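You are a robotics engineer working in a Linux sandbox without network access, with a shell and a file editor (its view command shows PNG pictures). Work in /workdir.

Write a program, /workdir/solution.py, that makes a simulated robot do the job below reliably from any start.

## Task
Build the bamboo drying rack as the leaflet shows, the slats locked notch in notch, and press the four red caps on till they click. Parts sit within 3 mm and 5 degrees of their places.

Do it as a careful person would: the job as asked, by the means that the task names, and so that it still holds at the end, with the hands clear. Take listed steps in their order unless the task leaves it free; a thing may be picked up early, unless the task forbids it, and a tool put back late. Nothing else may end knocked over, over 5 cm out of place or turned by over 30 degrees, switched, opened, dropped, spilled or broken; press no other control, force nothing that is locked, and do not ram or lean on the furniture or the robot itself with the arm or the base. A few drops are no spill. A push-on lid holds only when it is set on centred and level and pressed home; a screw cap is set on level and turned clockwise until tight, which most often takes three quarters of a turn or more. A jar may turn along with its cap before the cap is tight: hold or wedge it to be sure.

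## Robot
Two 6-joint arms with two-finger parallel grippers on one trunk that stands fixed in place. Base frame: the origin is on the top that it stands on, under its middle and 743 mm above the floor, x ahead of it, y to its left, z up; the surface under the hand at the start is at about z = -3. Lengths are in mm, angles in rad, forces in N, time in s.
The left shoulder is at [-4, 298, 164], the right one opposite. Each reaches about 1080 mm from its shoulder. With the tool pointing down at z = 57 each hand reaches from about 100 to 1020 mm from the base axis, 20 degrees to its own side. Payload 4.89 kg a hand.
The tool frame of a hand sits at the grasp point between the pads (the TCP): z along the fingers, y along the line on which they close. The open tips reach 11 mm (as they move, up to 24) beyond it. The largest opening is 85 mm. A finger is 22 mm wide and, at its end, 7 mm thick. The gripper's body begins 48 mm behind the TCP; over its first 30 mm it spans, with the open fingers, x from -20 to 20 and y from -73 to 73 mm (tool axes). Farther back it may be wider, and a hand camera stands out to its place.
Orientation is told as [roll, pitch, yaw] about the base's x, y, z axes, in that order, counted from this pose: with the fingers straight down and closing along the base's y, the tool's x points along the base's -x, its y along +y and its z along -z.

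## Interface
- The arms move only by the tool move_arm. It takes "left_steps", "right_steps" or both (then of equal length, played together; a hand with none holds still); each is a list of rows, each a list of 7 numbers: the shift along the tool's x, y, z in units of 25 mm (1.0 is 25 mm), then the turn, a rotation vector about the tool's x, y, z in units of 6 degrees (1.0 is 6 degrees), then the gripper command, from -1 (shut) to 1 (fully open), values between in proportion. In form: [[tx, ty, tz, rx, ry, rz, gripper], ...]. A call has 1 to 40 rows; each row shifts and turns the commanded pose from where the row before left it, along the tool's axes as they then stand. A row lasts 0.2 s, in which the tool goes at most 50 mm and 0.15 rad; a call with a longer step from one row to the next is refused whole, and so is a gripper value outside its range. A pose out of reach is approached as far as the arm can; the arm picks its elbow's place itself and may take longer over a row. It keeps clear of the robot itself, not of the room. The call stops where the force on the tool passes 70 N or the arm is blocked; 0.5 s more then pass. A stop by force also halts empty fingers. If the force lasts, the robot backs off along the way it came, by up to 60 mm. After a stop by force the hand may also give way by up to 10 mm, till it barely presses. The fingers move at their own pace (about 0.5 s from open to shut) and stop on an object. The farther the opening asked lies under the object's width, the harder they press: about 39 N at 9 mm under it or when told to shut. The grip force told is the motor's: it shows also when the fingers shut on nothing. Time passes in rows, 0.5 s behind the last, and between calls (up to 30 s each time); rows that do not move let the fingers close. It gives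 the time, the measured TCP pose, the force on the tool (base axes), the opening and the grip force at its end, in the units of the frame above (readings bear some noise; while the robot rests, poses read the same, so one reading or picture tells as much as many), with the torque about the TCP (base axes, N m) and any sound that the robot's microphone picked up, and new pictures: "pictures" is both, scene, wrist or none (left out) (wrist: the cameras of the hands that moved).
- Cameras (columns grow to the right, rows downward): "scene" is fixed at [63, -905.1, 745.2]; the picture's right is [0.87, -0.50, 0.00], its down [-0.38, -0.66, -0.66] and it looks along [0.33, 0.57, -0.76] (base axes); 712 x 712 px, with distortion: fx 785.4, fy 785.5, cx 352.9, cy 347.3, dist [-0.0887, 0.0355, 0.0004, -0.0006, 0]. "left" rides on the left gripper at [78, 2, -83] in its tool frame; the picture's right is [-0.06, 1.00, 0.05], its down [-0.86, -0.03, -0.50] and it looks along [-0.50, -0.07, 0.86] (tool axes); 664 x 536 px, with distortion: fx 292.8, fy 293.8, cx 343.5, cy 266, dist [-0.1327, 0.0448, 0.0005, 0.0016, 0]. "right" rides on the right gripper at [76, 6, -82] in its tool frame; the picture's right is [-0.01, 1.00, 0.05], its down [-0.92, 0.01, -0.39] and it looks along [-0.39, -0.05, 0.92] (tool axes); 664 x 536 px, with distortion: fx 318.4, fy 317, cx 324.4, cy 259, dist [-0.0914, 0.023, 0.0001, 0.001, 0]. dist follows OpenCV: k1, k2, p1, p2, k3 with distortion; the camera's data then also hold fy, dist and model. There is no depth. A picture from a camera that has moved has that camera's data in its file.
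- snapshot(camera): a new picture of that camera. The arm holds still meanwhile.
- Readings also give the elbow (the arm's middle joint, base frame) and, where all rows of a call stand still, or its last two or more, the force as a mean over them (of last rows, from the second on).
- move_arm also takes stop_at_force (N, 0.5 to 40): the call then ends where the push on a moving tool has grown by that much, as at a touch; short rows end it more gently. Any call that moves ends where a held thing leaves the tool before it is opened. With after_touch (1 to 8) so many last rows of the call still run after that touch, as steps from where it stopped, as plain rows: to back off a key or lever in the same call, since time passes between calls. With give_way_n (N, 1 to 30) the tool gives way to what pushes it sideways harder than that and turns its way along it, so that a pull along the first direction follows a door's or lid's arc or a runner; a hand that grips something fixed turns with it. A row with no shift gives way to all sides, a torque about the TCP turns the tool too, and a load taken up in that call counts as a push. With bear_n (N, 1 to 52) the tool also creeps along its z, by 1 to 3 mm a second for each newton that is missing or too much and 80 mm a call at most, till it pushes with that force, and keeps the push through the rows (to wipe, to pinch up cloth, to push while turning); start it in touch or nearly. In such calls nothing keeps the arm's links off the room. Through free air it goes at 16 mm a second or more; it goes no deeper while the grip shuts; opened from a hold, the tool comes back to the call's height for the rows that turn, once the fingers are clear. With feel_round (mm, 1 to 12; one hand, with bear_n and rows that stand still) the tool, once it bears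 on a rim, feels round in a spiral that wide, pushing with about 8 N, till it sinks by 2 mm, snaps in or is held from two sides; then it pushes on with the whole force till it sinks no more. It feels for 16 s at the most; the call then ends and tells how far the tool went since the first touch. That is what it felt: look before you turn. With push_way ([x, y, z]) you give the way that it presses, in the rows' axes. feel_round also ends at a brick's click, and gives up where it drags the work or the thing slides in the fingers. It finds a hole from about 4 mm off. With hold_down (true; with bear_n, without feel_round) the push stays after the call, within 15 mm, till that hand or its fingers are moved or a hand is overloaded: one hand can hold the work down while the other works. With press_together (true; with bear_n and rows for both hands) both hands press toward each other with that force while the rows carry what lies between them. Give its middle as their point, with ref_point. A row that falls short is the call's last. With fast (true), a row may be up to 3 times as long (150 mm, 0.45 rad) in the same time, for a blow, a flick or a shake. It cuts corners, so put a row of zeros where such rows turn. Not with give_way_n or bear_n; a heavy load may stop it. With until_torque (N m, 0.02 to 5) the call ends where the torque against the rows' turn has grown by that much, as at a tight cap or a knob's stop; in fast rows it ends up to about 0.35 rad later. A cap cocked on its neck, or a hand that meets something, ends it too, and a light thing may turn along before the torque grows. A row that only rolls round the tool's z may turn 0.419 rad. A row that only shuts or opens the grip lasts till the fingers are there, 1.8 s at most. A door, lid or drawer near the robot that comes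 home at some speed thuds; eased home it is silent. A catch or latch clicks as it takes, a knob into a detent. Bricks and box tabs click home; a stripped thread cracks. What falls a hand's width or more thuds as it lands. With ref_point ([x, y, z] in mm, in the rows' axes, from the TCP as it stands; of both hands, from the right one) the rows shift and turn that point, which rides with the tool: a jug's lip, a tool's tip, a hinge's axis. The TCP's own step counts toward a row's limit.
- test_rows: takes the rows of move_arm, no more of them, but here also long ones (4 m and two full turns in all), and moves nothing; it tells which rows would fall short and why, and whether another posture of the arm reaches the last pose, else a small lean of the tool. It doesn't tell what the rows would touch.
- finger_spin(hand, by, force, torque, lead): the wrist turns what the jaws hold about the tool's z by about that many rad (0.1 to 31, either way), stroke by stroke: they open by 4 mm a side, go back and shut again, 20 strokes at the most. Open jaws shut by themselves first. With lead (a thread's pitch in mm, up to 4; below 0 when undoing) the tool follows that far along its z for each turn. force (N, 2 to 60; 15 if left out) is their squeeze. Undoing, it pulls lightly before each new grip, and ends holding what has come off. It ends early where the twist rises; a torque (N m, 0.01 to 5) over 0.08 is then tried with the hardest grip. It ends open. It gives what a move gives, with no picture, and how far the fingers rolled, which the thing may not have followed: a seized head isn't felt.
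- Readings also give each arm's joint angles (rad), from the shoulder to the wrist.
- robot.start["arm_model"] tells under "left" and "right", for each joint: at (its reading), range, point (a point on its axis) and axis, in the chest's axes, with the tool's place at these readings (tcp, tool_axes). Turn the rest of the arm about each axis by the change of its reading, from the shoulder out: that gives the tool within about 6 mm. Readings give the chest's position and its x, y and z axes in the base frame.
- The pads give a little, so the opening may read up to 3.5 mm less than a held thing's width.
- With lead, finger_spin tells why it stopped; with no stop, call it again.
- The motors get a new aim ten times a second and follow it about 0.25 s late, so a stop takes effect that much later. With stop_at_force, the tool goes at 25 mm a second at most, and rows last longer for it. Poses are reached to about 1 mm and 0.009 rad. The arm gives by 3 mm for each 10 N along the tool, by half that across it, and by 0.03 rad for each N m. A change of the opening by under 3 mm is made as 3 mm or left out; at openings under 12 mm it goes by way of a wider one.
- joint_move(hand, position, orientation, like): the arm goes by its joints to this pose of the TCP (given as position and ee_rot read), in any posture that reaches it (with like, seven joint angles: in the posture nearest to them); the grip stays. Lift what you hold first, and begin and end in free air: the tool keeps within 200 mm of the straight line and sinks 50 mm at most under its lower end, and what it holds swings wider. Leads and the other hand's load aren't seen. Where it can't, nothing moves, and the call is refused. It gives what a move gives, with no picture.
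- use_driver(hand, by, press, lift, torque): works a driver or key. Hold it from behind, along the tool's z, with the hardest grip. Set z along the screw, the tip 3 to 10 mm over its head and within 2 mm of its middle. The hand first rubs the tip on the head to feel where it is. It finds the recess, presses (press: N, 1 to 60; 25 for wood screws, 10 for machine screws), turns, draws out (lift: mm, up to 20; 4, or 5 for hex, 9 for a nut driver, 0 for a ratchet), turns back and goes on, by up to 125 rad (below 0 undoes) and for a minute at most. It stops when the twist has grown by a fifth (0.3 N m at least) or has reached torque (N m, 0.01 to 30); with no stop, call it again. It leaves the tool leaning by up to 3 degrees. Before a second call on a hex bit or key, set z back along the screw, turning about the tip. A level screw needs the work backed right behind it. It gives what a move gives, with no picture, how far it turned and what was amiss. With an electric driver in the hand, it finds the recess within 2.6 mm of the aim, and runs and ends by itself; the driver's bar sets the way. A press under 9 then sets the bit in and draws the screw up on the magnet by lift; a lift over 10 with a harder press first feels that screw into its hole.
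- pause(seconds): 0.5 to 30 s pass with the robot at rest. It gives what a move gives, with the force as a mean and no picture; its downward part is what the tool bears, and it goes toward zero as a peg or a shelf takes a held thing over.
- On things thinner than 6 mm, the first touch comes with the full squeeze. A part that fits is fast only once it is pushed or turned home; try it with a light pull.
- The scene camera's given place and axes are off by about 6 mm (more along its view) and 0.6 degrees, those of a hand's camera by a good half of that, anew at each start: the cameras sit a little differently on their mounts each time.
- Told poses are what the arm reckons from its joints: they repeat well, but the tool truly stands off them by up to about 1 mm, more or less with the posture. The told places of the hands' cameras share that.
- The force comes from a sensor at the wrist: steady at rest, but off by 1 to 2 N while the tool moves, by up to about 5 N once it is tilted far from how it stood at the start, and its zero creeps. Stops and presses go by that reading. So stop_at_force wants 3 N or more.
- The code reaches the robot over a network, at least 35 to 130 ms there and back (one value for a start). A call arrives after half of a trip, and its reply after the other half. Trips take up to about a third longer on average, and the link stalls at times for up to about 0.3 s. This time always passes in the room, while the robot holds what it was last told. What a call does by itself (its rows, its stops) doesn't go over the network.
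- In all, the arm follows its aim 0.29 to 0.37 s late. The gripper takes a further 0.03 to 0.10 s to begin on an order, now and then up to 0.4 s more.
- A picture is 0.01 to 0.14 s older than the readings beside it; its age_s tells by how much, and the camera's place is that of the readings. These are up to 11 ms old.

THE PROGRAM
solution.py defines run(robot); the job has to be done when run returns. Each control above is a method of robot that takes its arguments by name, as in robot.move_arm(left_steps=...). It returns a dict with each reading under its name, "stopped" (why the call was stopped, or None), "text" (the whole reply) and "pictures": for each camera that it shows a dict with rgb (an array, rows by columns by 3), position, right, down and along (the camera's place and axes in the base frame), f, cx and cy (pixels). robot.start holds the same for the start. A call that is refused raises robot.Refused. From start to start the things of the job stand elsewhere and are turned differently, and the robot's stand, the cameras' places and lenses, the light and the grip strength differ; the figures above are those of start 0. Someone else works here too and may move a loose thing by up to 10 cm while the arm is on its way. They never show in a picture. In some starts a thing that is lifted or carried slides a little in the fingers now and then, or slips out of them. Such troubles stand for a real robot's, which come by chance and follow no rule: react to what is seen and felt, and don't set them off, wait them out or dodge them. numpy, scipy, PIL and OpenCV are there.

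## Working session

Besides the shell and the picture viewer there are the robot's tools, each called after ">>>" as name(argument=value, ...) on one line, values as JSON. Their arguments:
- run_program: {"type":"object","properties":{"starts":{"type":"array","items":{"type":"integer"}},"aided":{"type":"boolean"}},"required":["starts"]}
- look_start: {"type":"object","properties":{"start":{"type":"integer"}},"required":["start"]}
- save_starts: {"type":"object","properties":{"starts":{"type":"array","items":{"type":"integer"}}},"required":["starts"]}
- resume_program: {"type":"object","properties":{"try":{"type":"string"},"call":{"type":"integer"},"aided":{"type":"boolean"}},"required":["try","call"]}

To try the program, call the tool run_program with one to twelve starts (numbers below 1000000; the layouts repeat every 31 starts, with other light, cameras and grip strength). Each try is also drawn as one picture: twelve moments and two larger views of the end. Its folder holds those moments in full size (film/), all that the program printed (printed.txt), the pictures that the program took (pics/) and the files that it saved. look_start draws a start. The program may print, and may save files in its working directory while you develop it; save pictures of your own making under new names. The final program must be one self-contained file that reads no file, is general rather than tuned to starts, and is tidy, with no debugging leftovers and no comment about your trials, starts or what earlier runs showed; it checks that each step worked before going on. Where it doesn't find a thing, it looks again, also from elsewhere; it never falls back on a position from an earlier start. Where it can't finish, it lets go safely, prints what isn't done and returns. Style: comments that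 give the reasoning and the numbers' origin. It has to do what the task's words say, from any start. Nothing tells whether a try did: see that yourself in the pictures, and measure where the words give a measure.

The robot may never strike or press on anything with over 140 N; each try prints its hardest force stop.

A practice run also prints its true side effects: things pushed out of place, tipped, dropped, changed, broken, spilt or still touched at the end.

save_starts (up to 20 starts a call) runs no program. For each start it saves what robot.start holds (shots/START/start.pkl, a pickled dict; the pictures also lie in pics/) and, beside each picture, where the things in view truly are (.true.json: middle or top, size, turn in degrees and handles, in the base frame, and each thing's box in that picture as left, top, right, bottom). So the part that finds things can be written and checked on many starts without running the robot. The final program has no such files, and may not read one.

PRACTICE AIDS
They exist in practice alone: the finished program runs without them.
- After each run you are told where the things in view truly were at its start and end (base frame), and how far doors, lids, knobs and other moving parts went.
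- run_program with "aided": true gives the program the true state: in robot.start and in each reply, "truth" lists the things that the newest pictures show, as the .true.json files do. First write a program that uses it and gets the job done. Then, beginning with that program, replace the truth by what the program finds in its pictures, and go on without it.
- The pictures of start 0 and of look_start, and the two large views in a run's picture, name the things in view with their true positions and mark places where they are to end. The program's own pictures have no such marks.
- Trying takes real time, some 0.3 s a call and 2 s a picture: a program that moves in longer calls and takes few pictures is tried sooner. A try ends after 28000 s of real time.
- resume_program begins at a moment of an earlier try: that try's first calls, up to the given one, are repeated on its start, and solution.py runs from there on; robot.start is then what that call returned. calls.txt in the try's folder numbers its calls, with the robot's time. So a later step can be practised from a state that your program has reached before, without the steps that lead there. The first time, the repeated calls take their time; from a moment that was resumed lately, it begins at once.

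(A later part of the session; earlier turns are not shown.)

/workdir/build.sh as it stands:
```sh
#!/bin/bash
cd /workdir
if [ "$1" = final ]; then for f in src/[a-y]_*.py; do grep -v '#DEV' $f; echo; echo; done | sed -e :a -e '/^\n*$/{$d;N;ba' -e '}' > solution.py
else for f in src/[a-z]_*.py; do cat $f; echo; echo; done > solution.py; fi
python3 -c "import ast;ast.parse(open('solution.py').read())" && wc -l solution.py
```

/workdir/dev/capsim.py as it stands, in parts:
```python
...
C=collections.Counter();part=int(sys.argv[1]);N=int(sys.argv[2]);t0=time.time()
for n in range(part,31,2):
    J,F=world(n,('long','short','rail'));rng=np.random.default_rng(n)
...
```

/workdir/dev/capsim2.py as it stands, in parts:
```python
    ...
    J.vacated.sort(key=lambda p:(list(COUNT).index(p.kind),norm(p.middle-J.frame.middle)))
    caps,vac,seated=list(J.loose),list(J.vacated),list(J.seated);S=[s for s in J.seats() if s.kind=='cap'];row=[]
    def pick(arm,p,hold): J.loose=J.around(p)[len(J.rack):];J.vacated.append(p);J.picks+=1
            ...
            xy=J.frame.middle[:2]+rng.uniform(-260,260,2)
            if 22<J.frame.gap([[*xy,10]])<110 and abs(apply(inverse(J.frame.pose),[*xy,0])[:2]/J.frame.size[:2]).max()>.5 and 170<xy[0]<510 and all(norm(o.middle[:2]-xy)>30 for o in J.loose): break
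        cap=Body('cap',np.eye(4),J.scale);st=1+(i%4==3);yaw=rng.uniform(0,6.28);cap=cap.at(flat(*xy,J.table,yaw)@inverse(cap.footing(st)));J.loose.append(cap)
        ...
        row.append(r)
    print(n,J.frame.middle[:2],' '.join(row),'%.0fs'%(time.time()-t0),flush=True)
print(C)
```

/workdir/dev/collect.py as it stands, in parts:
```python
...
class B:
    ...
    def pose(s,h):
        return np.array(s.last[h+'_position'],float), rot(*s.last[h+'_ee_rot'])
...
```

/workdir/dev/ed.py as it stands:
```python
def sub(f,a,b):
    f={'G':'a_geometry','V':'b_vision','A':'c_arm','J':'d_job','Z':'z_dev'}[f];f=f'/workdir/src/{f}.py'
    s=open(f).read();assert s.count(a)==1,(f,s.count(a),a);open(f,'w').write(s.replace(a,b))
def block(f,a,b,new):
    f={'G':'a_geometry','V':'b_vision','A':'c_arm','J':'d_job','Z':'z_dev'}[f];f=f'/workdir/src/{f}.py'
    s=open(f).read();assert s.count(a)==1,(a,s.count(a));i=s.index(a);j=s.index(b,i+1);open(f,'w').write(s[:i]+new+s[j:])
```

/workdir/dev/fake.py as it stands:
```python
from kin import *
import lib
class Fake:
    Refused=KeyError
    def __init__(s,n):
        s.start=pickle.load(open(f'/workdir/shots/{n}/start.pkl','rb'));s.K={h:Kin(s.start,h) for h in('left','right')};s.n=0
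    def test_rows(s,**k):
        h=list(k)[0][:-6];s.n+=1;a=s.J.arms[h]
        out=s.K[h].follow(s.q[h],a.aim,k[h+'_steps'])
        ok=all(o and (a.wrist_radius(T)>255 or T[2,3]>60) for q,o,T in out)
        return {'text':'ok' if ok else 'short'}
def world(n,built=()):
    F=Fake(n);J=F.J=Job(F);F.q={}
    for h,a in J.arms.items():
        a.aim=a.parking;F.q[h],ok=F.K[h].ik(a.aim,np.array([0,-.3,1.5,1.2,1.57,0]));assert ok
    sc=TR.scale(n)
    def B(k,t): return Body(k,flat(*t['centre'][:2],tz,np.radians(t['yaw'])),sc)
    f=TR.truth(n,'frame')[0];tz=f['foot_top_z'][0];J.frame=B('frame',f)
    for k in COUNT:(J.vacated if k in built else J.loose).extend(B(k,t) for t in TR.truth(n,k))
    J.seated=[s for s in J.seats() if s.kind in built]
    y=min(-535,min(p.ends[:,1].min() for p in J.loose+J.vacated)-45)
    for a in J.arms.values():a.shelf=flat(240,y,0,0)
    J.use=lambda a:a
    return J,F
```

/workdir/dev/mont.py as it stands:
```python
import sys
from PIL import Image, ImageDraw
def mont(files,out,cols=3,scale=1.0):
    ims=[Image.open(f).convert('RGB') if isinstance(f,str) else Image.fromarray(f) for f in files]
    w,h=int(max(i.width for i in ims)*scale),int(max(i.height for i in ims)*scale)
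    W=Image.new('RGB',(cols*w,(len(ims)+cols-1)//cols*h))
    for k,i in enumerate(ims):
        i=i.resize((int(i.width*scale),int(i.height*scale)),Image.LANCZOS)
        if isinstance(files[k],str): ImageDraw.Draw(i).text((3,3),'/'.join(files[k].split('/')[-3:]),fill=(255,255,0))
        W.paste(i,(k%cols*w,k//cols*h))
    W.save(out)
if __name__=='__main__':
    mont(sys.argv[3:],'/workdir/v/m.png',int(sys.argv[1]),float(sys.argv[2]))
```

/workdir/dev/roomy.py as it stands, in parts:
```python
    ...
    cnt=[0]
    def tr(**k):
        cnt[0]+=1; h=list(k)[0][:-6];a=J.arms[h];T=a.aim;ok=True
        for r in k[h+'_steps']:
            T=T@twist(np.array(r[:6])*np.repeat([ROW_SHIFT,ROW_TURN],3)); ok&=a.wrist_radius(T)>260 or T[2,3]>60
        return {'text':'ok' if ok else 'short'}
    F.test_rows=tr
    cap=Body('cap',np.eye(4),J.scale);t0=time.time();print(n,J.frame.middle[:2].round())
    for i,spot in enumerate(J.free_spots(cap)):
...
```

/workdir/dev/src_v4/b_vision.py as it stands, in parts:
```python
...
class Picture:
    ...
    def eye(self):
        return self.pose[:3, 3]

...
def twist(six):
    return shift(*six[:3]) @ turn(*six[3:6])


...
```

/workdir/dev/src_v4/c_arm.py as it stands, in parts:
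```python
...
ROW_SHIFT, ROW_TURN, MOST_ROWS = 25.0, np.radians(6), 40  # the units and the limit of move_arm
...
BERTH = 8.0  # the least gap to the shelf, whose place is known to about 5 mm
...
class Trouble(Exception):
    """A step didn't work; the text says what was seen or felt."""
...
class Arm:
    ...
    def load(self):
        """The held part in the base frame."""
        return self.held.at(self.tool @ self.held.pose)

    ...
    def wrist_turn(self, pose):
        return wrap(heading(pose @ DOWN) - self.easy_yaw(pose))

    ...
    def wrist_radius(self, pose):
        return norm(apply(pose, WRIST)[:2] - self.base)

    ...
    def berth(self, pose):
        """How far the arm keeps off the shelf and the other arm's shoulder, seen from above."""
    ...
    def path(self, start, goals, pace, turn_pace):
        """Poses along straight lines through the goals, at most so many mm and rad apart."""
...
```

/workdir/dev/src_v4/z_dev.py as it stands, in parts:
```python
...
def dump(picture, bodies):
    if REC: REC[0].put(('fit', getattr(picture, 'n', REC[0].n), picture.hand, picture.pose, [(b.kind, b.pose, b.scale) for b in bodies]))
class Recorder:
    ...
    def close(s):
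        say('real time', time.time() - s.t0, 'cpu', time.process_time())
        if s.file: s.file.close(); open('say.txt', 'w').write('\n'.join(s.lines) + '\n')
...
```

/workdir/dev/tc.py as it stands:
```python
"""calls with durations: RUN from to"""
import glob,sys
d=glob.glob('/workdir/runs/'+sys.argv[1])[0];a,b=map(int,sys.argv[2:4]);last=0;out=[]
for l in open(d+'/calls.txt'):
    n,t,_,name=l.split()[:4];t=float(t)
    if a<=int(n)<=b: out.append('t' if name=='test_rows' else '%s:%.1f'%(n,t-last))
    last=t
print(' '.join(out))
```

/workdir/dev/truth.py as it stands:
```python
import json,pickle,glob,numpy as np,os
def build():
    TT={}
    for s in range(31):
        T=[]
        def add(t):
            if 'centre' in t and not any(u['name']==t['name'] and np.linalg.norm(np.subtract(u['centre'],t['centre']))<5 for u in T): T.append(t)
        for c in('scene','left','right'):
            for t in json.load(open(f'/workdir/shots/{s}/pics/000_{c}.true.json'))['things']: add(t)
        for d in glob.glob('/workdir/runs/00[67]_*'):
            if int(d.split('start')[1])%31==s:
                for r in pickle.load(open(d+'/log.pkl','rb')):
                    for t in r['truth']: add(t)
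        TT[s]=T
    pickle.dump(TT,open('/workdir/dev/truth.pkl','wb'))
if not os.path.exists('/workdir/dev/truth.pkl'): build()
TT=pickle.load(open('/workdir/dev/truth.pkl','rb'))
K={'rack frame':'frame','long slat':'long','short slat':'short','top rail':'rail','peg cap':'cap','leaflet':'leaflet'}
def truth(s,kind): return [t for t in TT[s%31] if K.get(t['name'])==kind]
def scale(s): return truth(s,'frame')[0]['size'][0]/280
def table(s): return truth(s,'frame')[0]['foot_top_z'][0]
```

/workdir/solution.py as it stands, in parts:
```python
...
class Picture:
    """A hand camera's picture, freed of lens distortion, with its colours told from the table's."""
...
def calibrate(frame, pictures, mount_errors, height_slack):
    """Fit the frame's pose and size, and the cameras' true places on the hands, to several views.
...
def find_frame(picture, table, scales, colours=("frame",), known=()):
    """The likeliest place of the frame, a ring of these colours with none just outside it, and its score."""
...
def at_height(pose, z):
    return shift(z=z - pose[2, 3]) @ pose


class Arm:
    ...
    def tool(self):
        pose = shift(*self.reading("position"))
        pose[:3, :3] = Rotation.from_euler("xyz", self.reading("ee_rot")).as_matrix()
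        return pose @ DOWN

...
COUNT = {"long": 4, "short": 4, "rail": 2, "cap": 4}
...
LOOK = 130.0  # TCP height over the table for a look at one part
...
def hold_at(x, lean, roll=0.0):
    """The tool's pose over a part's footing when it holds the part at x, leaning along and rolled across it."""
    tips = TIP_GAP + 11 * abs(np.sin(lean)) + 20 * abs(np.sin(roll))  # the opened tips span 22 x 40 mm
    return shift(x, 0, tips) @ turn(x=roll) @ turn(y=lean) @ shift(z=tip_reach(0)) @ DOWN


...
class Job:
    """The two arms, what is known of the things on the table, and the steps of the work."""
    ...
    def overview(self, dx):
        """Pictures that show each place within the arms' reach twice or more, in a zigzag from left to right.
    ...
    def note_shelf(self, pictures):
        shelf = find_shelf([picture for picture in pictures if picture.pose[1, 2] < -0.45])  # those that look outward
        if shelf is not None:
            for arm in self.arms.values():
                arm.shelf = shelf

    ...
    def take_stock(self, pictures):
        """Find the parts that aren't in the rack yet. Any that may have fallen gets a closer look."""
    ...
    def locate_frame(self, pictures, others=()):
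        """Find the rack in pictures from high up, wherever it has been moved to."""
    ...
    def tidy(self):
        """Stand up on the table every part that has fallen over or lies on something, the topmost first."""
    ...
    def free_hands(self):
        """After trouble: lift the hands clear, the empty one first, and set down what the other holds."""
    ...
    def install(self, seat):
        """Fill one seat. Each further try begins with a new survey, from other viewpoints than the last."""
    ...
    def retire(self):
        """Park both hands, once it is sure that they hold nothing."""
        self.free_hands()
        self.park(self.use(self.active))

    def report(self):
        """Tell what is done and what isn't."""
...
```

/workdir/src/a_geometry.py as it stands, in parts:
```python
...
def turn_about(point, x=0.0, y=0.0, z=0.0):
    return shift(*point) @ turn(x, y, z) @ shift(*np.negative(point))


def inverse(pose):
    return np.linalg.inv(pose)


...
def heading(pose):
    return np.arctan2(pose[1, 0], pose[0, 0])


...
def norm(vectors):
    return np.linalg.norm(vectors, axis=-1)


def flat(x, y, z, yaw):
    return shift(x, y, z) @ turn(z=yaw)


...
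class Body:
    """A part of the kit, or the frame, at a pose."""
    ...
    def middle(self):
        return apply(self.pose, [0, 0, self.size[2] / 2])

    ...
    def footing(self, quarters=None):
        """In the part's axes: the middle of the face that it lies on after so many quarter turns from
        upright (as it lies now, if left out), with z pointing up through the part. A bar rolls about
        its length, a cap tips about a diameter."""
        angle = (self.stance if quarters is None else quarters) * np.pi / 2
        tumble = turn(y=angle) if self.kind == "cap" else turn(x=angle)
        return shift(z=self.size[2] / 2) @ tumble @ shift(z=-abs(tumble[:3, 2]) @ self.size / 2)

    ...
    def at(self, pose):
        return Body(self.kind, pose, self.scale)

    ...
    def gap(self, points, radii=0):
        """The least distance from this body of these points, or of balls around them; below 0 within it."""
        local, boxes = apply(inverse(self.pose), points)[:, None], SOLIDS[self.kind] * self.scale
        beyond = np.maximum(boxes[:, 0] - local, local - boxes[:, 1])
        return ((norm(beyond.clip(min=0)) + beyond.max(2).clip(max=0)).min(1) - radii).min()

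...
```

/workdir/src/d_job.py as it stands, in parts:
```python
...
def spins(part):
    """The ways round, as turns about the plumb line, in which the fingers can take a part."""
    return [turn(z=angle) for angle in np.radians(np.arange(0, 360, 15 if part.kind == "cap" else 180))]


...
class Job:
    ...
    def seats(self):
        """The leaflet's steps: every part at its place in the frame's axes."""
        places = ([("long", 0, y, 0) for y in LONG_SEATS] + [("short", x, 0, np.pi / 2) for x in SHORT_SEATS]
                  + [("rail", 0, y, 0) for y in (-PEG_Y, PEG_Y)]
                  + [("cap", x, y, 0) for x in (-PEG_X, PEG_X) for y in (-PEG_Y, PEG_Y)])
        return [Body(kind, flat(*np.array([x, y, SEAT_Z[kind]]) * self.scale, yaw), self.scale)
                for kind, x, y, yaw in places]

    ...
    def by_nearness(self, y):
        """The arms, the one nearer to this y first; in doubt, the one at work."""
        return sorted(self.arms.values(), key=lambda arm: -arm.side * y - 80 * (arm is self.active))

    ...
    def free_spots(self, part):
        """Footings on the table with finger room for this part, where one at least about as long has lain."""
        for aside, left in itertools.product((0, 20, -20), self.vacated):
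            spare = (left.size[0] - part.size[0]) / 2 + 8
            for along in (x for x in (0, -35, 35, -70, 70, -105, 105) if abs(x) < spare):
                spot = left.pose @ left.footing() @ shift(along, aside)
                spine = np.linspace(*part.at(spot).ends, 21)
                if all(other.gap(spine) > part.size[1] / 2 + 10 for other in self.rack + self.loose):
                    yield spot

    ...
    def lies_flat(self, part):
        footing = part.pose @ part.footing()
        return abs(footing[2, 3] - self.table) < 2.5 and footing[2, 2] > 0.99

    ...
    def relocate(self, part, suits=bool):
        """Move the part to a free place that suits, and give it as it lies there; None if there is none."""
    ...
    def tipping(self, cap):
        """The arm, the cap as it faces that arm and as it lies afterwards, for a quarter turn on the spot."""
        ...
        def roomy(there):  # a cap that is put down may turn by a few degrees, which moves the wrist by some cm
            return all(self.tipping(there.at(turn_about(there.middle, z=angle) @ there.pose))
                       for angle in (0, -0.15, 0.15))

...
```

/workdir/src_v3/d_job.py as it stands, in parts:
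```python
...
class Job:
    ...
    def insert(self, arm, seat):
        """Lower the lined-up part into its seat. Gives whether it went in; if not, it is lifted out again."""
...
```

```bash
cd /workdir && md5sum solution.py && sed -n '/def tipping/,/def tidy/p' src/d_job.py
```

```text
63ef52db839c890c821218c4f9ec8ddf  solution.py
    def tipping(self, cap):
        """The arm, the cap as it faces that arm and as it lies afterwards, for a quarter turn on the spot."""
        for arm, spin in itertools.product(self.by_nearness(cap.middle[1]), spins(cap)):
            before = cap.at(cap.pose @ spin)
            if before.stance == 3 or not self.lies_flat(before):
                continue
            after = cap.at(before.pose @ before.footing() @ inverse(before.footing(before.stance - 1)))
            hold = before.footing() @ TIPPING_HOLD
            tools = before.pose @ hold, after.pose @ hold, after.pose @ hold @ shift(z=-30)
            released = after.at(shift(z=2) @ after.pose)  # the tips' other corner then meets the table first
            # So low a hand has to stay between the camera's pole and the leaflet, and off the pots on the left.
            x, y, z = np.concatenate([arm.balls(tool)[0][4:] for tool in tools]).T
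            if (((x > 140) & (x < 350 + 0.7 * z) & ((y < 150) | (z > 110))).all()
                    and min(self.room(arm, before, hold), self.room(arm, released, hold)) > 0
                    and self.reaches(arm, *tools)):
                return arm, before, after
        return None

    def tip_over(self, cap):
        """Give a cap a quarter turn toward upright, or first move it to where there is room for that."""
        def roomy(there):  # a cap that is put down may turn by a few degrees, which moves the wrist by some cm
            return all(self.tipping(there.at(turn_about(there.middle, z=angle) @ there.pose))
                       for angle in (0, -0.15, 0.15))

        if plan := self.tipping(cap):
            arm, before, after = plan
            say('  tipping', arm.hand, before.stance, before.middle, np.degrees(heading(before.pose @ before.footing())))  #DEV
            self.pick(arm, before, before.footing() @ TIPPING_HOLD)
            self.set_down(arm, after, lift=20)
        elif not (self.relocate(cap, roomy) or self.relocate(cap, self.tipping)):
            raise Trouble("there is no room to stand the cap up")

    def tidy(self):
```

```bash
cd /workdir && cat > /tmp/e.py <<'EOF'
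import sys; sys.path.insert(0,'dev')
from ed import *
sub('J','''        for arm, spin in itertools.product(self.by_nearness(cap.middle[1]), spins(cap)):
            before = cap.at(cap.pose @ spin)
            if before.stance == 3 or not self.lies_flat(before):
                continue
''','''        turned = [cap.at(cap.pose @ spin) for spin in spins(cap)]
        turned = [before for before in turned if before.stance != 3 and self.lies_flat(before)]
        for arm, before in itertools.product(self.by_nearness(cap.middle[1]), turned):
''')
block('J','''        def roomy(there):''','''            arm, before, after = plan''','''        def elsewhere(there):
            return norm(there.middle - cap.middle) > 10 and self.tipping(there)

        # Room is scarce, and a cap turns by a few degrees as it is put down. Taken 6 degrees askew,
        # its ends stand off by less than the pads give.
        askew = (cap.at(turn_about(cap.middle, z=angle) @ cap.pose) for angle in np.radians([0, 3, -3, 6, -6]))
        if plan := next(filter(None, map(self.tipping, askew)), None):
''')
sub('J','self.relocate(cap, roomy)','self.relocate(cap, elsewhere)')
EOF
python3 /tmp/e.py && cd dev && (timeout 560 python3 capsim.py 0 4 > /tmp/c0.txt 2>&1 &) ; cd /workdir/dev; timeout 560 python3 capsim.py 1 4 > /tmp/c1.txt 2>&1; cat /tmp/c0.txt /tmp/c1.txt
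```

```text
0 [ 280. -171.] 2 2 2 3 176s
2 [282.  53.] 2 2 2 3 216s
4 [327. -90.] 2 2 2 3 286s
6 [197.  49.] 2 2 2 3 356s
8 [331.  35.] 2 2 2 3 377s
10 [322.  -3.] 2 2 2 3 524s
1 [242.  23.] 2 2 2 3 133s
3 [302.  32.] 2 2 2 3 183s
5 [339. -15.] 2 2 2 3 209s
```

```bash
cd /workdir/dev && python3 - <<'EOF'
s=open('capsim.py').read()
s=s.replace("    caps,vac,seated=","""    def tr(**k):
        F.n+=1; h=list(k)[0][:-6];a=J.arms[h];T=a.aim;ok=True
        for r in k[h+'_steps']:
            T=T@twist(np.array(r[:6])*np.repeat([ROW_SHIFT,ROW_TURN],3)); ok&=a.wrist_radius(T)>261 or T[2,3]>60
        return {'text':'ok' if ok else 'short'}
    F.test_rows=tr
    caps,vac,seated=""").replace("'%.0fs'%(time.time()-t0)","F.n,'%.0fs'%(time.time()-t0)").replace("if 22<J.frame.gap([[*xy,10]])<110","if 11.5<J.frame.gap([[*xy,10]])<(14 if i==0 else 110)")
open('capsim2.py','w').write(s)
EOF
(timeout 570 python3 capsim2.py 0 2 > /tmp/c0.txt 2>&1 &) ; timeout 570 python3 capsim2.py 1 2 > /tmp/c1.txt 2>&1; cat /tmp/c0.txt /tmp/c1.txt
```

```text
0 [ 280. -171.] 2 2 16 39s
2 [282.  53.] 2 2 16 50s
4 [327. -90.] X(390,-226,182,s1,p0 no room to st) 2 128 384s
6 [197.  49.] 2 2 16 401s
8 [331.  35.] 2 2 15 410s
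10 [322.  -3.] 2 2 15 420s
12 [331. -35.] 2 2 14 433s
14 [ 276. -103.] 2 2 37 453s
1 [242.  23.] 2 X(184,269,224,s1,p0 no room to st) 64 200s
3 [302.  32.] 2 2 16 211s
5 [339. -15.] 2 2 16 223s
7 [ 345. -124.] 2 2 14 236s
9 [319.  64.] 2 2 15 246s
11 [247. -13.] 2 2 18 268s
13 [ 283. -109.] 2 X(226,-297,294,s1,p0 no room to st) 147 464s
15 [273.  20.] 2 2 16 481s
17 [227.  35.] 2 2 42 534s
19 [297.  16.] 2 2 16 543s
21 [249.  23.] 2 2 22 561s
23 [305. -59.] 2 2 14 569s
```

```bash
cd /workdir && cat > /tmp/e.py <<'EOF'
import sys; sys.path.insert(0,'dev')
from ed import *
sub('J','''        elif not (self.relocate(cap, elsewhere) or self.relocate(cap, self.tipping)):
            raise Trouble("there is no room to stand the cap up")
''','''        elif not self.relocate(cap, elsewhere):
            cap = self.relocate(cap)  # the holds that a tight place allows may suit no such spot
            if not (cap and self.relocate(cap, self.tipping)):
                raise Trouble("there is no room to stand the cap up")
''')
EOF
python3 /tmp/e.py; sed -n '/def tip_over/,/def tidy/p' src/d_job.py; cd dev; sed -e 's/for n in range(part,31,2):/for n in map(int,sys.argv[3:]):/' capsim2.py > capsim3.py; (timeout 570 python3 capsim3.py 0 2 4 16 18 20 22 24 26 28 30 > /tmp/c0.txt 2>&1 &) ; timeout 570 python3 capsim3.py 1 2 1 13 25 27 29 > /tmp/c1.txt 2>&1; sleep 30; cat /tmp/c0.txt /tmp/c1.txt
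```

```text
    def tip_over(self, cap):
        """Give a cap a quarter turn toward upright, or first move it to where there is room for that."""
        def elsewhere(there):
            return norm(there.middle - cap.middle) > 10 and self.tipping(there)

        # Room is scarce, and a cap turns by a few degrees as it is put down. Taken 6 degrees askew,
        # its ends stand off by less than the pads give.
        askew = (cap.at(turn_about(cap.middle, z=angle) @ cap.pose) for angle in np.radians([0, 3, -3, 6, -6]))
        if plan := next(filter(None, map(self.tipping, askew)), None):
            arm, before, after = plan
            say('  tipping', arm.hand, before.stance, before.middle, np.degrees(heading(before.pose @ before.footing())))  #DEV
            self.pick(arm, before, before.footing() @ TIPPING_HOLD)
            self.set_down(arm, after, lift=20)
        elif not self.relocate(cap, elsewhere):
            cap = self.relocate(cap)  # the holds that a tight place allows may suit no such spot
            if not (cap and self.relocate(cap, self.tipping)):
                raise Trouble("there is no room to stand the cap up")

    def tidy(self):
4 [327. -90.] 3 2 77 183s
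1 [242.  23.] 2 3 61 154s
13 [ 283. -109.] 2 X(226,-297,294,s1,p1 no room to st) 153 345s
25 [285.  32.] 2 2 16 360s
27 [322.  91.] 2 2 44 372s
29 [285. -24.] 2 2 15 382s
Counter({'ok': 9, 'there is no room to stand the cap up': 1})
```

```bash
cd /workdir && pkill -f capsim3; python3 - <<'EOF'
import glob,re,json
S={}
for f in sorted(glob.glob('runs/*/say.txt')+glob.glob('runs/*/printed.txt')):
    n=int(re.search(r'start(\d+)',f).group(1))%31
    m=re.findall(r'shelf \[(\S+) (\S+)\] (\S+)',open(f).read())
    if m: S[n]=[float(v) for v in m[-1]]
print(len(S),S); json.dump(S,open('dev/shelves.json','w'))
print(sorted(set(range(31))-set(S)))
print([d for d in sorted(glob.glob('runs/*')) if int(re.search(r'start(\d+)',d).group(1))%31 not in S and glob.glob(d+'/pics/*')])
EOF
```

```text
24 {11: [325.0, -588.0, 0.0], 12: [448.4, -608.0, 11.46], 14: [316.0, -688.8, 2.29], 16: [421.1, -617.8, 5.16], 18: [361.0, -532.0, 0.0], 19: [409.3, -567.4, 9.74], 21: [439.4, -516.0, 11.46], 23: [403.1, -642.0, 5.73], 1: [229.2, -541.4, -7.45], 3: [310.0, -539.4, -1.72], 4: [427.2, -682.6, 7.45], 5: [448.4, -592.0, 11.46], 6: [346.0, -528.4, 1.15], 7: [463.4, -684.0, 11.46], 9: [400.1, -506.0, 5.73], 10: [430.4, -588.0, 11.46], 27: [439.4, -468.0, 11.46], 29: [460.3, -595.6, 10.31], 30: [325.1, -522.0, -5.73], 26: [286.1, -578.4, -4.58], 0: [436.3, -699.2, 9.17], 28: [271.1, -617.6, -6.88], 13: [286.0, -691.8, -0.57], 22: [382.0, -520.6, 1.72]}
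[2, 8, 15, 17, 20, 24, 25]
['runs/006_start15', 'runs/006_start24', 'runs/007_start70', 'runs/007_start79', 'runs/007_start82', 'runs/009_start2', 'runs/010_start2', 'runs/011_start2', 'runs/012_start2', 'runs/013_start8', 'runs/014_start113', 'runs/014_start117', 'runs/016_start33', 'runs/016_start39', 'runs/016_start46', 'runs/016_start48', 'runs/017_start39', 'runs/019_start126', 'runs/019_start132', 'runs/020_start170', 'runs/020_start172', 'runs/020_start175', 'runs/024_start1016', 'runs/024_start1017', 'runs/032_start2001', 'runs/032_start2004', 'runs/032_start2017', 'runs/036_start2023', 'runs/036_start2030', 'runs/039_start3102']
```

```bash
cd /workdir/dev && cat > tipmap.py <<'EOF'
from fake import *
import lib,json
lib.say=lambda *a:None
S={int(k):v for k,v in json.load(open('shelves.json')).items()};S[2]=[295,-551,-2.9]
for n in range(int(sys.argv[1]),31,2):
    J,F=world(n,('long','short','rail'))
    if n in S:
        for a in J.arms.values(): a.shelf=flat(*S[n][:2],0,np.radians(S[n][2]))
    J.seated=J.seats()
    J.reaches=lambda arm,*tools: all(abs(arm.wrist_turn(t))<2.85 and 261<arm.wrist_radius(t)<880 and arm.berth(t)>BERTH for t in tools) and min(map(arm.berth,arm.path(tools[0],tools[1:],25,.2)))>BERTH
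    cap=Body('cap',np.eye(4),J.scale);t0=time.time();ok=[];spots=list(J.free_spots(cap))
    for spot in spots:
        if not 220<spot[0,3]<430: continue
        for spin in spins(cap):
            c=cap.at(spot@spin@inverse(cap.footing(1)));y=np.degrees(heading(spot@spin))
            if abs(abs(y)-90)<40 and (p:=J.tipping(c)): ok.append('%s(%d,%d,%d)'%(p[0].hand[0],*spot[:2,3],y))
    print(n,'*'*(n not in S),J.frame.middle[:2].round(),J.arms['right'].shelf[:2,3],len(spots),len(ok),*ok[::max(1,len(ok)//3)][:3],'%.0fs'%(time.time()-t0),flush=True)
EOF
(timeout 570 python3 tipmap.py 0 > /tmp/c0.txt 2>&1 &) ; timeout 570 python3 tipmap.py 1 > /tmp/c1.txt 2>&1; sleep 20; cat /tmp/c0.txt /tmp/c1.txt | sort -n
```

```text
0  [ 280. -171.] [ 436.3 -699.2] 182 43 r(317,-393,110) r(319,-413,96) r(340,-447,-92) 11s
1  [242.  23.] [ 229.2 -541.4] 186 2 r(298,-240,98) r(333,-317,84) 12s
2  [282.  53.] [ 295. -551.] 209 27 r(321,-190,90) r(304,-326,103) r(321,-210,90) 13s
3  [302.  32.] [ 310.  -539.4] 178 32 r(314,-226,103) r(314,-206,117) r(287,-325,105) 12s
4  [327. -90.] [ 427.2 -682.6] 182 32 r(339,-286,89) r(335,-566,-104) r(343,-356,99) 9s
5  [339. -15.] [ 448.4 -592. ] 185 72 r(336,-205,83) r(345,-539,-90) r(306,-528,90) 10s
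6  [197.  49.] [ 346.  -528.4] 180 31 r(285,-249,111) r(307,-210,105) r(287,-269,111) 13s
7  [ 345. -124.] [ 463.4 -684. ] 179 30 r(316,-507,-96) r(352,-415,101) r(318,-487,-96) 8s
8 * [331.  35.] [ 240.   -557.28] 186 29 r(314,-163,85) r(308,-201,102) r(344,-183,87) 10s
9  [319.  64.] [ 400.1 -506. ] 203 56 r(312,-176,90) r(352,-139,95) r(285,-430,99) 10s
10  [322.  -3.] [ 430.4 -588. ] 177 92 r(325,-198,92) r(320,-360,84) r(330,-484,103) 10s
11  [247. -13.] [ 325. -588.] 178 35 r(349,-312,104) r(291,-279,103) r(335,-248,104) 13s
12  [331. -35.] [ 448.4 -608. ] 184 72 r(338,-282,96) r(315,-301,108) r(317,-341,-87) 11s
13  [ 283. -109.] [ 286.  -691.8] 186 33 r(302,-297,101) r(351,-377,95) r(279,-386,95) 14s
14  [ 276. -103.] [ 316.  -688.8] 180 31 r(305,-348,104) r(305,-328,104) r(269,-367,104) 13s
15 * [273.  20.] [ 240.  -568.7] 182 15 r(301,-288,110) r(348,-264,93) r(310,-277,93) 12s
16  [355. -50.] [ 421.1 -617.8] 200 63 r(328,-314,95) r(344,-340,96) r(330,-334,95) 13s
17 * [227.  35.] [ 240. -535.] 184 12 r(318,-204,110) r(281,-187,110) r(284,-226,110) 11s
18  [334.  44.] [ 361. -532.] 203 41 r(323,-182,91) r(330,-325,92) r(276,-288,109) 13s
19  [297.  16.] [ 409.3 -567.4] 180 74 r(330,-180,100) r(313,-379,109) r(311,-359,-86) 11s
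20 * [336. 126.] [ 240. -535.] 185 23 l(280,-121,-55) r(281,-302,105) r(337,-196,96) 14s
21  [249.  23.] [ 439.4 -516. ] 185 86 r(329,-318,96) r(316,-460,103) r(312,-441,-91) 12s
22  [309.  57.] [ 382.  -520.6] 186 60 r(324,-296,92) r(325,-316,107) r(281,-201,103) 12s
23  [305. -59.] [ 403.1 -642. ] 182 61 r(338,-232,106) r(331,-433,-88) r(329,-309,99) 10s
24 * [221.  81.] [ 240. -535.] 210 19 r(275,-118,114) r(281,-175,110) r(291,-179,112) 14s
25 * [285.  32.] [ 240.   -538.43] 184 12 r(310,-208,106) r(332,-228,94) r(282,-164,101) 12s
26  [320.   7.] [ 286.1 -578.4] 203 31 r(300,-228,99) r(327,-357,104) r(293,-337,104) 12s
27  [322.  91.] [ 439.4 -468. ] 203 80 r(331,-149,83) r(328,-129,83) r(317,-377,-70) 10s
28  [304. -41.] [ 271.1 -617.6] 201 26 r(323,-276,110) r(332,-401,95) r(348,-337,99) 13s
29  [285. -24.] [ 460.3 -595.6] 186 61 r(309,-200,104) r(339,-544,-87) r(345,-563,93) 9s
```

```bash
cd /workdir && python3 - <<'EOF'
import sys; sys.path.insert(0,'dev')
from ed import *
sub('J','itertools.product((0, 20, -20), self.vacated)','itertools.product((0, 20, -20, 10, -10), self.vacated)')
EOF
cd dev; N=$(ls ../shots | awk '$1%31==1' | tr '\n' ' '); echo $N; sed -e 's/for n in range(int(sys.argv\[1\]),31,2):/for n in map(int,sys.argv[1:]):/; s/n in S:/n%31 in S:/; s/S\[n\]/S[n%31]/g' tipmap.py > tipmap2.py; timeout 500 python3 tipmap2.py $N; cd ..; python3 dev/tc.py 039_start3101 215 296; echo; python3 dev/tc.py 039_start3101 515 600
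```

```text
1 3101 404 528 559
1  [242.  23.] [ 229.2 -541.4] 310 5 r(298,-240,98) r(333,-317,84) r(299,-230,98) 20s
3101 * [242.  23.] [ 229.2 -541.4] 310 5 r(298,-240,98) r(333,-317,84) r(299,-230,98) 20s
404 * [242.  23.] [ 229.2 -541.4] 310 5 r(298,-240,98) r(333,-317,84) r(299,-230,98) 22s
528 * [242.  23.] [ 229.2 -541.4] 310 5 r(298,-240,98) r(333,-317,84) r(299,-230,98) 21s
559 * [242.  23.] [ 229.2 -541.4] 310 5 r(298,-240,98) r(333,-317,84) r(299,-230,98) 21s
215:6.2 216:2.5 217:2.0 218:1.9 219:2.4 220:1.5 221:1.6 222:5.4 223:1.5 224:1.4 225:1.8 226:6.0 227:1.1 228:1.8 t t t t t 234:5.2 235:2.4 236:6.0 237:1.6 238:2.7 239:1.6 240:1.3 241:3.4 t 243:4.2 t 245:2.2 246:1.6 247:5.3 t 249:3.9 t 251:2.2 t 253:2.1 254:1.6 t 256:2.3 t 258:1.8 t 260:1.8 t 262:2.1 t 264:2.0 t 266:8.4 t 268:3.5 t 270:3.6 t 272:3.6 t 274:3.6 t 276:5.7 t t t 280:3.7 281:2.4 282:5.8 283:1.6 284:4.4 285:6.2 286:1.5 287:8.8 288:2.8 289:1.5 290:1.6 291:1.4 292:1.8 293:2.2 294:3.8 t 296:2.3

515:1.6 t t t 519:6.6 520:2.3 521:5.9 522:1.6 t 524:3.6 525:2.2 526:2.0 527:3.0 528:1.9 529:2.0 530:1.4 531:0.9 532:1.8 533:5.1 534:1.2 535:1.6 t t t 539:3.8 540:2.3 541:5.9 542:1.6 t 544:6.5 t 546:5.2 547:3.6 548:3.5 549:1.8 550:1.4 551:1.3 552:1.4 t 554:4.6 t 556:2.2 557:5.3 t 559:3.9 560:1.6 t 562:2.2 t 564:2.2 t 566:2.3 t 568:1.8 t 570:1.7 t 572:2.2 t 574:1.9 t 576:8.3 t 578:3.6 t 580:3.6 t 582:3.6 t 584:3.6 t t t t 589:6.2 590:2.3 591:5.9 592:1.6 593:3.0 594:3.6 595:2.9 596:1.6 597:1.4 t 599:2.6 t
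```

```bash
cd /workdir && cat > dev/harness.py <<'EOF'

def run(robot):
    import glob, json
    from PIL import Image
    now = robot.start
    CASES = json.load(open('/workdir/dev/cases.json'))
    def t_of(c): return float(open('/workdir/runs/%s/calls.txt' % c[0]).readlines()[c[1] - 1].split()[1])
    name, call, done, holder, todo = min(CASES, key=lambda c: abs(t_of(c) - now['t']))
    start = name.split('start')[1]
    robot = Recorder(robot); robot.start = pickle.load(open('/workdir/shots/%s/start.pkl' % start, 'rb'))
    J = Job(robot); JOB[:] = [J]
    fs = sorted(glob.glob('/workdir/runs/%s/pics/*_[lr]*.json' % name), key=lambda f: int(f.split('/')[-1].split('_')[0]))[2:]
    pics = []
    for f in fs[:45]:
        j = json.load(open(f)); h = f.split('_')[-1][:-5]; a = J.arms[h]; j['rgb'] = np.array(Image.open(f[:-4] + 'png').convert('RGB'))
        q = Picture(j, h, np.eye(4), 85, np.eye(4), np.zeros(2)); pics.append(Picture(j, h, q.told @ inverse(a.mount), 85, np.eye(4), a.grey)); a.grey = pics[-1].grey
    zs = np.array([p.tool[2, 3] - LOOK for p in pics]); pics = pics[:16]
    s, fr = max((find_frame(p, -5, (0.93, 0.97, 1.01, 1.05, 1.09)) for p in pics[:5]), key=lambda x: x[0])
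    fr, err = calibrate(fr, pics, dict.fromkeys(J.arms, np.eye(4)), 10)
    table = zs[abs(zs - fr.pose[2, 3]) < 4].mean()
    J.frame, err = calibrate(fr.at(at_height(fr.pose, table)), pics, err, 0.3); J.note_shelf(pics[:10])
    for h, a in J.arms.items(): a.mount_error = err[h]; a.reply = now; a.aim = a.tool
    J.inspect = lambda part, overview=(): part if part.match > 0.6 else None
    J.take_stock(pics[:10]); del J.inspect; print(name, call, len(J.loose), table, [a.opening for a in J.arms.values()])
    S = J.seats(); J.seated = S[:done]
    J.vacated = sorted(J.loose, key=lambda p: (list(COUNT).index(p.kind), norm(p.middle - J.frame.middle)))[:min(done, 10)]; J.loose = []
    for h, a in J.arms.items():
        if a.opening < 20: a.asked = 0
        if h == holder: a.held = Body('cap', inverse(hold_at(0, 0)), J.scale)
        if a.aim[2, 3] < 400: J.active = a
    try:
        for seat in S[done:done + todo]: J.install(seat)
    except Exception: import traceback; print(traceback.format_exc())
    J.retire(); J.report(); robot.close()
EOF
echo '[["039_start3101",240,7,"",1],["039_start3101",544,13,"left",1],["039_start3107",421,12,"",2],["039_start3102",170,7,"",1]]' > dev/cases.json
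./build.sh && cat dev/harness.py >> solution.py; grep -E '^(240|544) ' runs/039_start3101/calls.txt; grep -E '^421 ' runs/039_start3107/calls.txt;  grep -E '^170 ' runs/039_start3102/calls.txt
```

```text
1872 solution.py
240 619.7 s move_arm
544 1402.6 s move_arm
421 1136.7 s move_arm
170 446.3 s move_arm
```

>>> resume_program(try="039_start3107", call=421)

```text
start 3107: the program ran to its end; ended at 1736 s after 275 calls; force stops 0; side effects: none; picture: runs/043_start3107/film.png
truly, at the start (base frame, mm): rack frame middle [345.0, -124.0, 26.0], turned -82.0 degrees; long slat middle [385.0, -284.0, 6.0], turned 10.0 degrees; short slat middle [373.0, -340.0, 6.0], turned -174.0 degrees; long slat middle [316.0, -507.0, 6.0], turned 174.0 degrees; short slat middle [421.0, -455.0, 6.0], turned 2.0 degrees; long slat middle [434.0, -369.0, 6.0], turned 9.0 degrees; short slat middle [421.0, -402.0, 6.0], turned 11.0 degrees; long slat middle [432.0, -568.0, 6.0], turned 14.0 degrees; short slat middle [583.0, -484.0, 6.0], turned 16.0 degrees; top rail middle [395.0, 144.0, 4.0], turned 5.0 degrees; top rail middle [336.0, 84.0, 4.0], turned -4.0 degrees; peg cap middle [532.0, -90.0, 6.0], turned 129.0 degrees; peg cap middle [561.0, -267.0, 6.0], turned 166.0 degrees; peg cap middle [518.0, 49.0, 6.0], turned -160.0 degrees; peg cap middle [495.0, -152.0, 6.0], turned 85.0 degrees; leaflet middle [666.0, -129.0, 131.0], turned -82.0 degrees
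truly, at the end (base frame, mm): rack frame middle [346.0, -125.0, 26.0], turned -82.0 degrees; long slat middle [405.0, -117.0, 18.0], turned 98.0 degrees; short slat middle [336.0, -51.0, 24.0], turned 8.0 degrees; long slat middle [326.0, -127.0, 18.0], turned 98.0 degrees; short slat middle [349.0, -150.0, 24.0], turned 8.0 degrees; long slat middle [365.0, -123.0, 18.0], turned 98.0 degrees; short slat middle [356.0, -199.0, 24.0], turned 8.0 degrees; long slat middle [287.0, -133.0, 18.0], turned 98.0 degrees; short slat middle [343.0, -101.0, 24.0], turned 8.0 degrees; top rail middle [247.0, -139.0, 38.0], turned -82.0 degrees; top rail middle [445.0, -111.0, 38.0], turned -82.0 degrees; peg cap middle [428.0, 9.0, 52.0], turned -179.0 degrees; peg cap middle [264.0, -259.0, 52.0], turned 52.0 degrees; peg cap middle [230.0, -18.0, 52.0], turned -119.0 degrees; peg cap middle [461.0, -231.0, 52.0], turned 44.0 degrees
truly, parts that move: sample box inner wall turns from 90 (shut) to 0 (open) degrees: 0 at the start, 0 to 0 on the way, 0 at the end
039_start3107 421 14 -1.8649474611770434 [85.0, 0.0]
cap: no such part is in view
cap: the part has slipped out of the fingers
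The rack is built and its four caps are pressed on.
```

```bash
cd /workdir && grep -v -E 'trim|frame|clutter|sighted' runs/043_start3107/say.txt | cut -c1-190
```

```text
#0 shelf [466.2 -682.6] 7.45
#0 TROUBLE no such part is in view
#34   inspected 5 cap [532.4 -89.9 5.1] 1.49 -> [532.5 -90.0 6.0] 0 [0.0 -0.0] [100, 100, 49, 61, 51, 63, 54, 66, 56, 68, 54, 65, 55, 63] [0.0 0.0]
#45   inspected 5 cap [450.3 -0.0 21.1] 0.91 -> [450.4 -1.2 7.1] 1 [-0.0 -0.0] [54, 61, 72, 73, 73, 60, 60, 55, 57, 63, 58, 65, 58, 55] [0.0 0.0]
#47   any hold left cap 1 [450.4 -1.2 7.1] [-8.3 -14.4 28.3] [16.7 29.8] berth 332.66 room 2.33
#114   any hold right cap 1 [450.4 -1.2 7.1] [-8.3 -14.4 28.3] [16.7 29.8] berth 336.76 room 2.33
#117   part [-0.0 -1.1 -0.3 -0.0 -0.0 -0.0] 0.71 (0.96 0.00 1.00) 0.30
#119   part [0.0 -0.3 -0.4 -0.0 0.0 0.0] 0.52 (0.97 0.02 1.00) 0.30
#124   set down [331.5 -385.5 7.2] 1 -0.13
#136   inspected 5 cap [331.5 -385.5 5.1] 1.49 -> [332.2 -387.7 7.2] 3 [-0.0 0.0] [53, 60, 55, 56, 81, 79, 82, 81, 80, 79, 58, 60, 57, 58] [32.8 0.0]
#137   any hold right cap 3 [332.2 -387.7 7.2] [0.0 -2.9 27.5] [0.0 7.0] berth 241.76 room 3.71
#144   part [0.0 0.4 1.0 0.0 0.0 0.0] 0.90 (0.90 0.00 1.00) 0.30
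#147   part [0.0 -0.0 0.0 0.0 -0.0 0.0] 0.83 (0.91 0.00 1.00) 0.30
#150    ! 1443.00 ['stopped in row 16 (right hand): the held thing left the tool; the commanded pose is now the measured one']
#150 TROUBLE the part has slipped out of the fingers
#184   inspected 5 cap [301.5 -410.5 5.1] 1.49 -> [301.5 -411.1 7.1] 1 [0.0 -0.0] [53, 56, 69, 70, 69, 69, 66, 43, 47, 47, 43, 56, 71, 72] [0.0 21.1]
#185   any hold right cap 1 [301.5 -411.1 7.1] [-5.8 0.0 28.3] [14.0 -0.0] berth 236.64 room 3.65
#188   part [-0.0 0.0 0.2 0.0 0.0 0.0] 0.56 (0.86 0.00 1.00) 0.30
#190   part [-0.0 -0.4 0.2 -0.0 0.0 0.0] 0.77 (0.89 0.00 1.00) 0.29
#195   set down [331.5 -385.5 7.2] 1 -0.18
#207   inspected 5 cap [331.5 -385.5 5.1] 1.49 -> [332.2 -384.5 7.2] 1 [-0.0 -0.0] [55, 61, 95, 97, 97, 98, 64, 61, 65, 62, 64, 64, 82, 83] [7.9 40.8]
#208   tipping right 1 [332.2 -384.5 7.2] 98.95
#209   part [-0.1 0.6 0.2 -0.0 -0.0 0.0] 1.00 (0.86 0.00 1.00) 0.29
#211   part [-0.1 0.0 -1.0 0.0 0.0 0.0] 1.00 (0.89 0.00 1.00) 0.25
#216   set down [332.2 -384.5 6.2] 0 1.36
#229   inspected 5 cap [332.2 -384.5 5.1] 1.49 -> [332.6 -384.2 5.9] 0 [-0.0 -0.0] [100, 100, 52, 65, 55, 65, 55, 62, 59, 64, 59, 67, 53, 64] [0.0 0.0]
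#232 cap right [532.5 -90.0] -0.00 53.00 0.00 355.10
#233   part [0.0 0.4 -0.0 0.0 -0.0 -0.0] 1.00 (0.90 0.00 1.00) 0.26
#235   part [0.0 0.1 0.0 0.0 -0.0 -0.0] 1.00 (0.92 0.00 1.00) 0.22
#240   held [0.4 0.4 0.1 0.0 0.0 0.0] 1.00 [0.3 0.2 0.4 1.0 1.0 1.0] 17.60 3
#243   inserted 3.07 [0.5 0.2 0.1]
#244    ! 1658.50 ['heard: snap']
#244   pushed -1.93 [-1.9 -1.1 16.0]
#249   proud 0.57 [0.2 -0.3 1.3]
#254 cap right [332.6 -384.2] -6.05 127.93 0.00 258.87
#256   part [-0.0 0.4 -0.0 0.0 -0.0 -0.0] 1.00 (0.90 0.00 1.00) 0.24
#258   part [0.4 -0.1 -0.0 -0.0 -0.0 -0.0] 1.00 (0.92 0.00 1.00) 0.22
#263   held [-0.1 0.2 0.1 0.0 0.0 0.0] 1.00 [0.3 0.2 0.4 1.0 1.0 1.0] 17.60 3
#266   inserted 4.80 [1.4 0.1 0.1]
#267    ! 1714.00 ['heard: snap']
#267   pushed -2.30 [-3.9 -0.9 14.3]
#272   proud 0.27 [0.3 -0.5 2.2]
#275 real time 636.56 cpu 171.24
```

>>> resume_program(try="039_start3101", call=544)

```text
start 3101: the program ran to its end; ended at 1551 s after 61 calls; force stops 0; side effects: none; picture: runs/044_start3101/film.png
truly, at the start (base frame, mm): rack frame middle [242.0, 23.0, 19.0], turned -97.0 degrees; long slat middle [275.0, -159.0, 0.0], turned -5.0 degrees; short slat middle [359.0, -349.0, 0.0], turned -21.0 degrees; long slat middle [292.0, -193.0, 0.0], turned -7.0 degrees; short slat middle [234.0, -367.0, 0.0], turned -2.0 degrees; long slat middle [264.0, -236.0, 0.0], turned -7.0 degrees; short slat middle [240.0, -411.0, 0.0], turned -6.0 degrees; long slat middle [205.0, -275.0, 0.0], turned -7.0 degrees; short slat middle [390.0, -452.0, 0.0], turned 0.0 degrees; top rail middle [418.0, 289.0, -2.0], turned 171.0 degrees; top rail middle [234.0, 261.0, -2.0], turned -5.0 degrees; peg cap middle [420.0, 189.0, 0.0], turned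 52.0 degrees; peg cap middle [422.0, 120.0, 0.0], turned -126.0 degrees; peg cap middle [386.0, 44.0, 0.0], turned 95.0 degrees; peg cap middle [396.0, -89.0, 0.0], turned 145.0 degrees; leaflet middle [565.0, -59.0, 125.0], turned -97.0 degrees
truly, at the end (base frame, mm): rack frame middle [243.0, 23.0, 19.0], turned -97.0 degrees; long slat middle [299.0, 16.0, 12.0], turned 83.0 degrees; short slat middle [235.0, -47.0, 17.0], turned -7.0 degrees; long slat middle [262.0, 21.0, 12.0], turned 83.0 degrees; short slat middle [240.0, 0.0, 17.0], turned -7.0 degrees; long slat middle [224.0, 25.0, 12.0], turned 83.0 degrees; short slat middle [246.0, 45.0, 17.0], turned -7.0 degrees; long slat middle [187.0, 29.0, 12.0], turned 83.0 degrees; short slat middle [251.0, 92.0, 17.0], turned -7.0 degrees; top rail middle [418.0, 289.0, -2.0], turned 171.0 degrees; top rail middle [236.0, 256.0, -2.0], turned -5.0 degrees; peg cap middle [420.0, 189.0, 0.0], turned 52.0 degrees; peg cap middle [164.0, 148.0, 44.0], turned -1.0 degrees; peg cap middle [386.0, 44.0, 0.0], turned 95.0 degrees; peg cap middle [367.0, -155.0, 1.0], turned 117.0 degrees; lid middle [315.0, -672.0, 444.0], turned -97.0 degrees
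039_start3101 544 14 -7.601878070744787 [85.0, 0.0]
cap: no such part is in view
cap: the part has slipped out of the fingers
The rack is built and its four caps are pressed on.
```

```bash
cd /workdir && python3 - <<'EOF'
s=open('dev/harness.py').read()
s=s.replace("        for seat in S[done:done + todo]: J.install(seat)\n","        for seat in S[done:done + todo]: J.install(seat)\n        if not todo: J.free_hands(); ps = J.overview(0); J.locate_frame(ps); J.take_stock(ps); J.loose = [p for p in J.loose if p.middle[2] < 25]; J.tidy()\n")
open('dev/harness.py','w').write(s)
EOF
echo '[["039_start3101",240,7,"",1],["039_start3101",544,8,"",0],["039_start3107",421,12,"",2],["039_start3102",170,7,"",1]]' > dev/cases.json
./build.sh && cat dev/harness.py >> solution.py
```

```text
1872 solution.py
```

>>> resume_program(try="039_start3101", call=544)

```text
start 3101: the program ran to its end; ended at 1760 s after 138 calls; force stops 0; side effects: none; picture: runs/045_start3101/film.png
truly, at the start (base frame, mm): rack frame middle [242.0, 23.0, 19.0], turned -97.0 degrees; long slat middle [275.0, -159.0, 0.0], turned -5.0 degrees; short slat middle [359.0, -349.0, 0.0], turned -21.0 degrees; long slat middle [292.0, -193.0, 0.0], turned -7.0 degrees; short slat middle [234.0, -367.0, 0.0], turned -2.0 degrees; long slat middle [264.0, -236.0, 0.0], turned -7.0 degrees; short slat middle [240.0, -411.0, 0.0], turned -6.0 degrees; long slat middle [205.0, -275.0, 0.0], turned -7.0 degrees; short slat middle [390.0, -452.0, 0.0], turned 0.0 degrees; top rail middle [418.0, 289.0, -2.0], turned 171.0 degrees; top rail middle [234.0, 261.0, -2.0], turned -5.0 degrees; peg cap middle [420.0, 189.0, 0.0], turned 52.0 degrees; peg cap middle [422.0, 120.0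, 0.0], turned -126.0 degrees; peg cap middle [386.0, 44.0, 0.0], turned 95.0 degrees; peg cap middle [396.0, -89.0, 0.0], turned 145.0 degrees; leaflet middle [565.0, -59.0, 125.0], turned -97.0 degrees
truly, at the end (base frame, mm): rack frame middle [243.0, 23.0, 19.0], turned -97.0 degrees; long slat middle [299.0, 16.0, 12.0], turned 83.0 degrees; short slat middle [235.0, -47.0, 17.0], turned -7.0 degrees; long slat middle [262.0, 21.0, 12.0], turned 83.0 degrees; short slat middle [240.0, 0.0, 17.0], turned -7.0 degrees; long slat middle [224.0, 25.0, 12.0], turned 83.0 degrees; short slat middle [246.0, 45.0, 17.0], turned -7.0 degrees; long slat middle [187.0, 29.0, 12.0], turned 83.0 degrees; short slat middle [251.0, 92.0, 17.0], turned -7.0 degrees; top rail middle [418.0, 289.0, -2.0], turned 171.0 degrees; top rail middle [236.0, 256.0, -2.0], turned -5.0 degrees; peg cap middle [420.0, 189.0, 0.0], turned 52.0 degrees; peg cap middle [422.0, 120.0, 0.0], turned -126.0 degrees; peg cap middle [386.0, 44.0, 0.0], turned 95.0 degrees; peg cap middle [298.0, -241.0, 0.0], turned 176.0 degrees; lid middle [315.0, -672.0, 444.0], turned -97.0 degrees
truly, parts that move: sample box inner wall turns from 90 (shut) to 0 (open) degrees: 0 at the start, 0 to 0 on the way, 0 at the end
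039_start3101 544 14 -7.601878070744787 [85.0, 0.0]
Not done. Still to fit: 2 x rail, 4 x cap
```

```bash
cd /workdir && grep -E 'inspected|tipping|any hold|set down|TROUBLE|!|real' runs/045_start3101/say.txt | cut -c1-110
```

```text
#35   inspected 5 rail [418.2 288.8 3.5] 1.34 -> [418.3 288.7 -1.1] 0 [0.0 -0.0] [96, 96, 30, 38] 
#45   inspected 5 rail [235.4 255.5 3.5] 1.34 -> [236.0 255.4 -1.0] 0 [0.0 0.0] [93, 93, 30, 41] 
#56   inspected 5 cap [386.5 44.1 -0.5] 1.49 -> [386.0 44.0 0.4] 0 [0.0 0.0] [100, 100, 55, 64, 60, 60, 60, 63
#66   inspected 5 cap [420.4 189.1 -0.5] 1.49 -> [420.1 188.9 0.4] 0 [0.0 -0.0] [100, 100, 52, 58, 62, 63, 56,
#76   inspected 5 cap [422.7 120.4 -0.5] 1.49 -> [422.4 120.2 0.4] 0 [0.0 0.0] [100, 100, 52, 60, 53, 63, 60, 
#87   inspected 5 cap [367.8 -155.0 -0.5] 1.49 -> [368.0 -155.2 0.9] 1 [0.0 0.0] [52, 57, 88, 90, 91, 90, 45, 
#88   any hold right cap 1 [368.0 -155.2 0.9] [0.0 0.0 26.3] [0.0 0.0] berth 137.27 room 3.45
#101   set down [299.7 -240.5 1.0] 1 -0.03
#113   inspected 5 cap [299.7 -240.5 -0.5] 1.49 -> [298.2 -240.4 0.8] 1 [-0.0 -0.0] [53, 57, 89, 87, 87, 75, 5
#115   tipping right 1 [298.2 -240.4 0.8] 98.38
#123   set down [298.2 -240.4 -0.1] 0 0.78
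#136   inspected 5 cap [298.2 -240.4 -0.5] 1.49 -> [298.7 -241.8 -0.2] 0 [0.0 -0.0] [96, 95, 43, 60, 49, 60, 5
#138 real time 376.66 cpu 121.60
```

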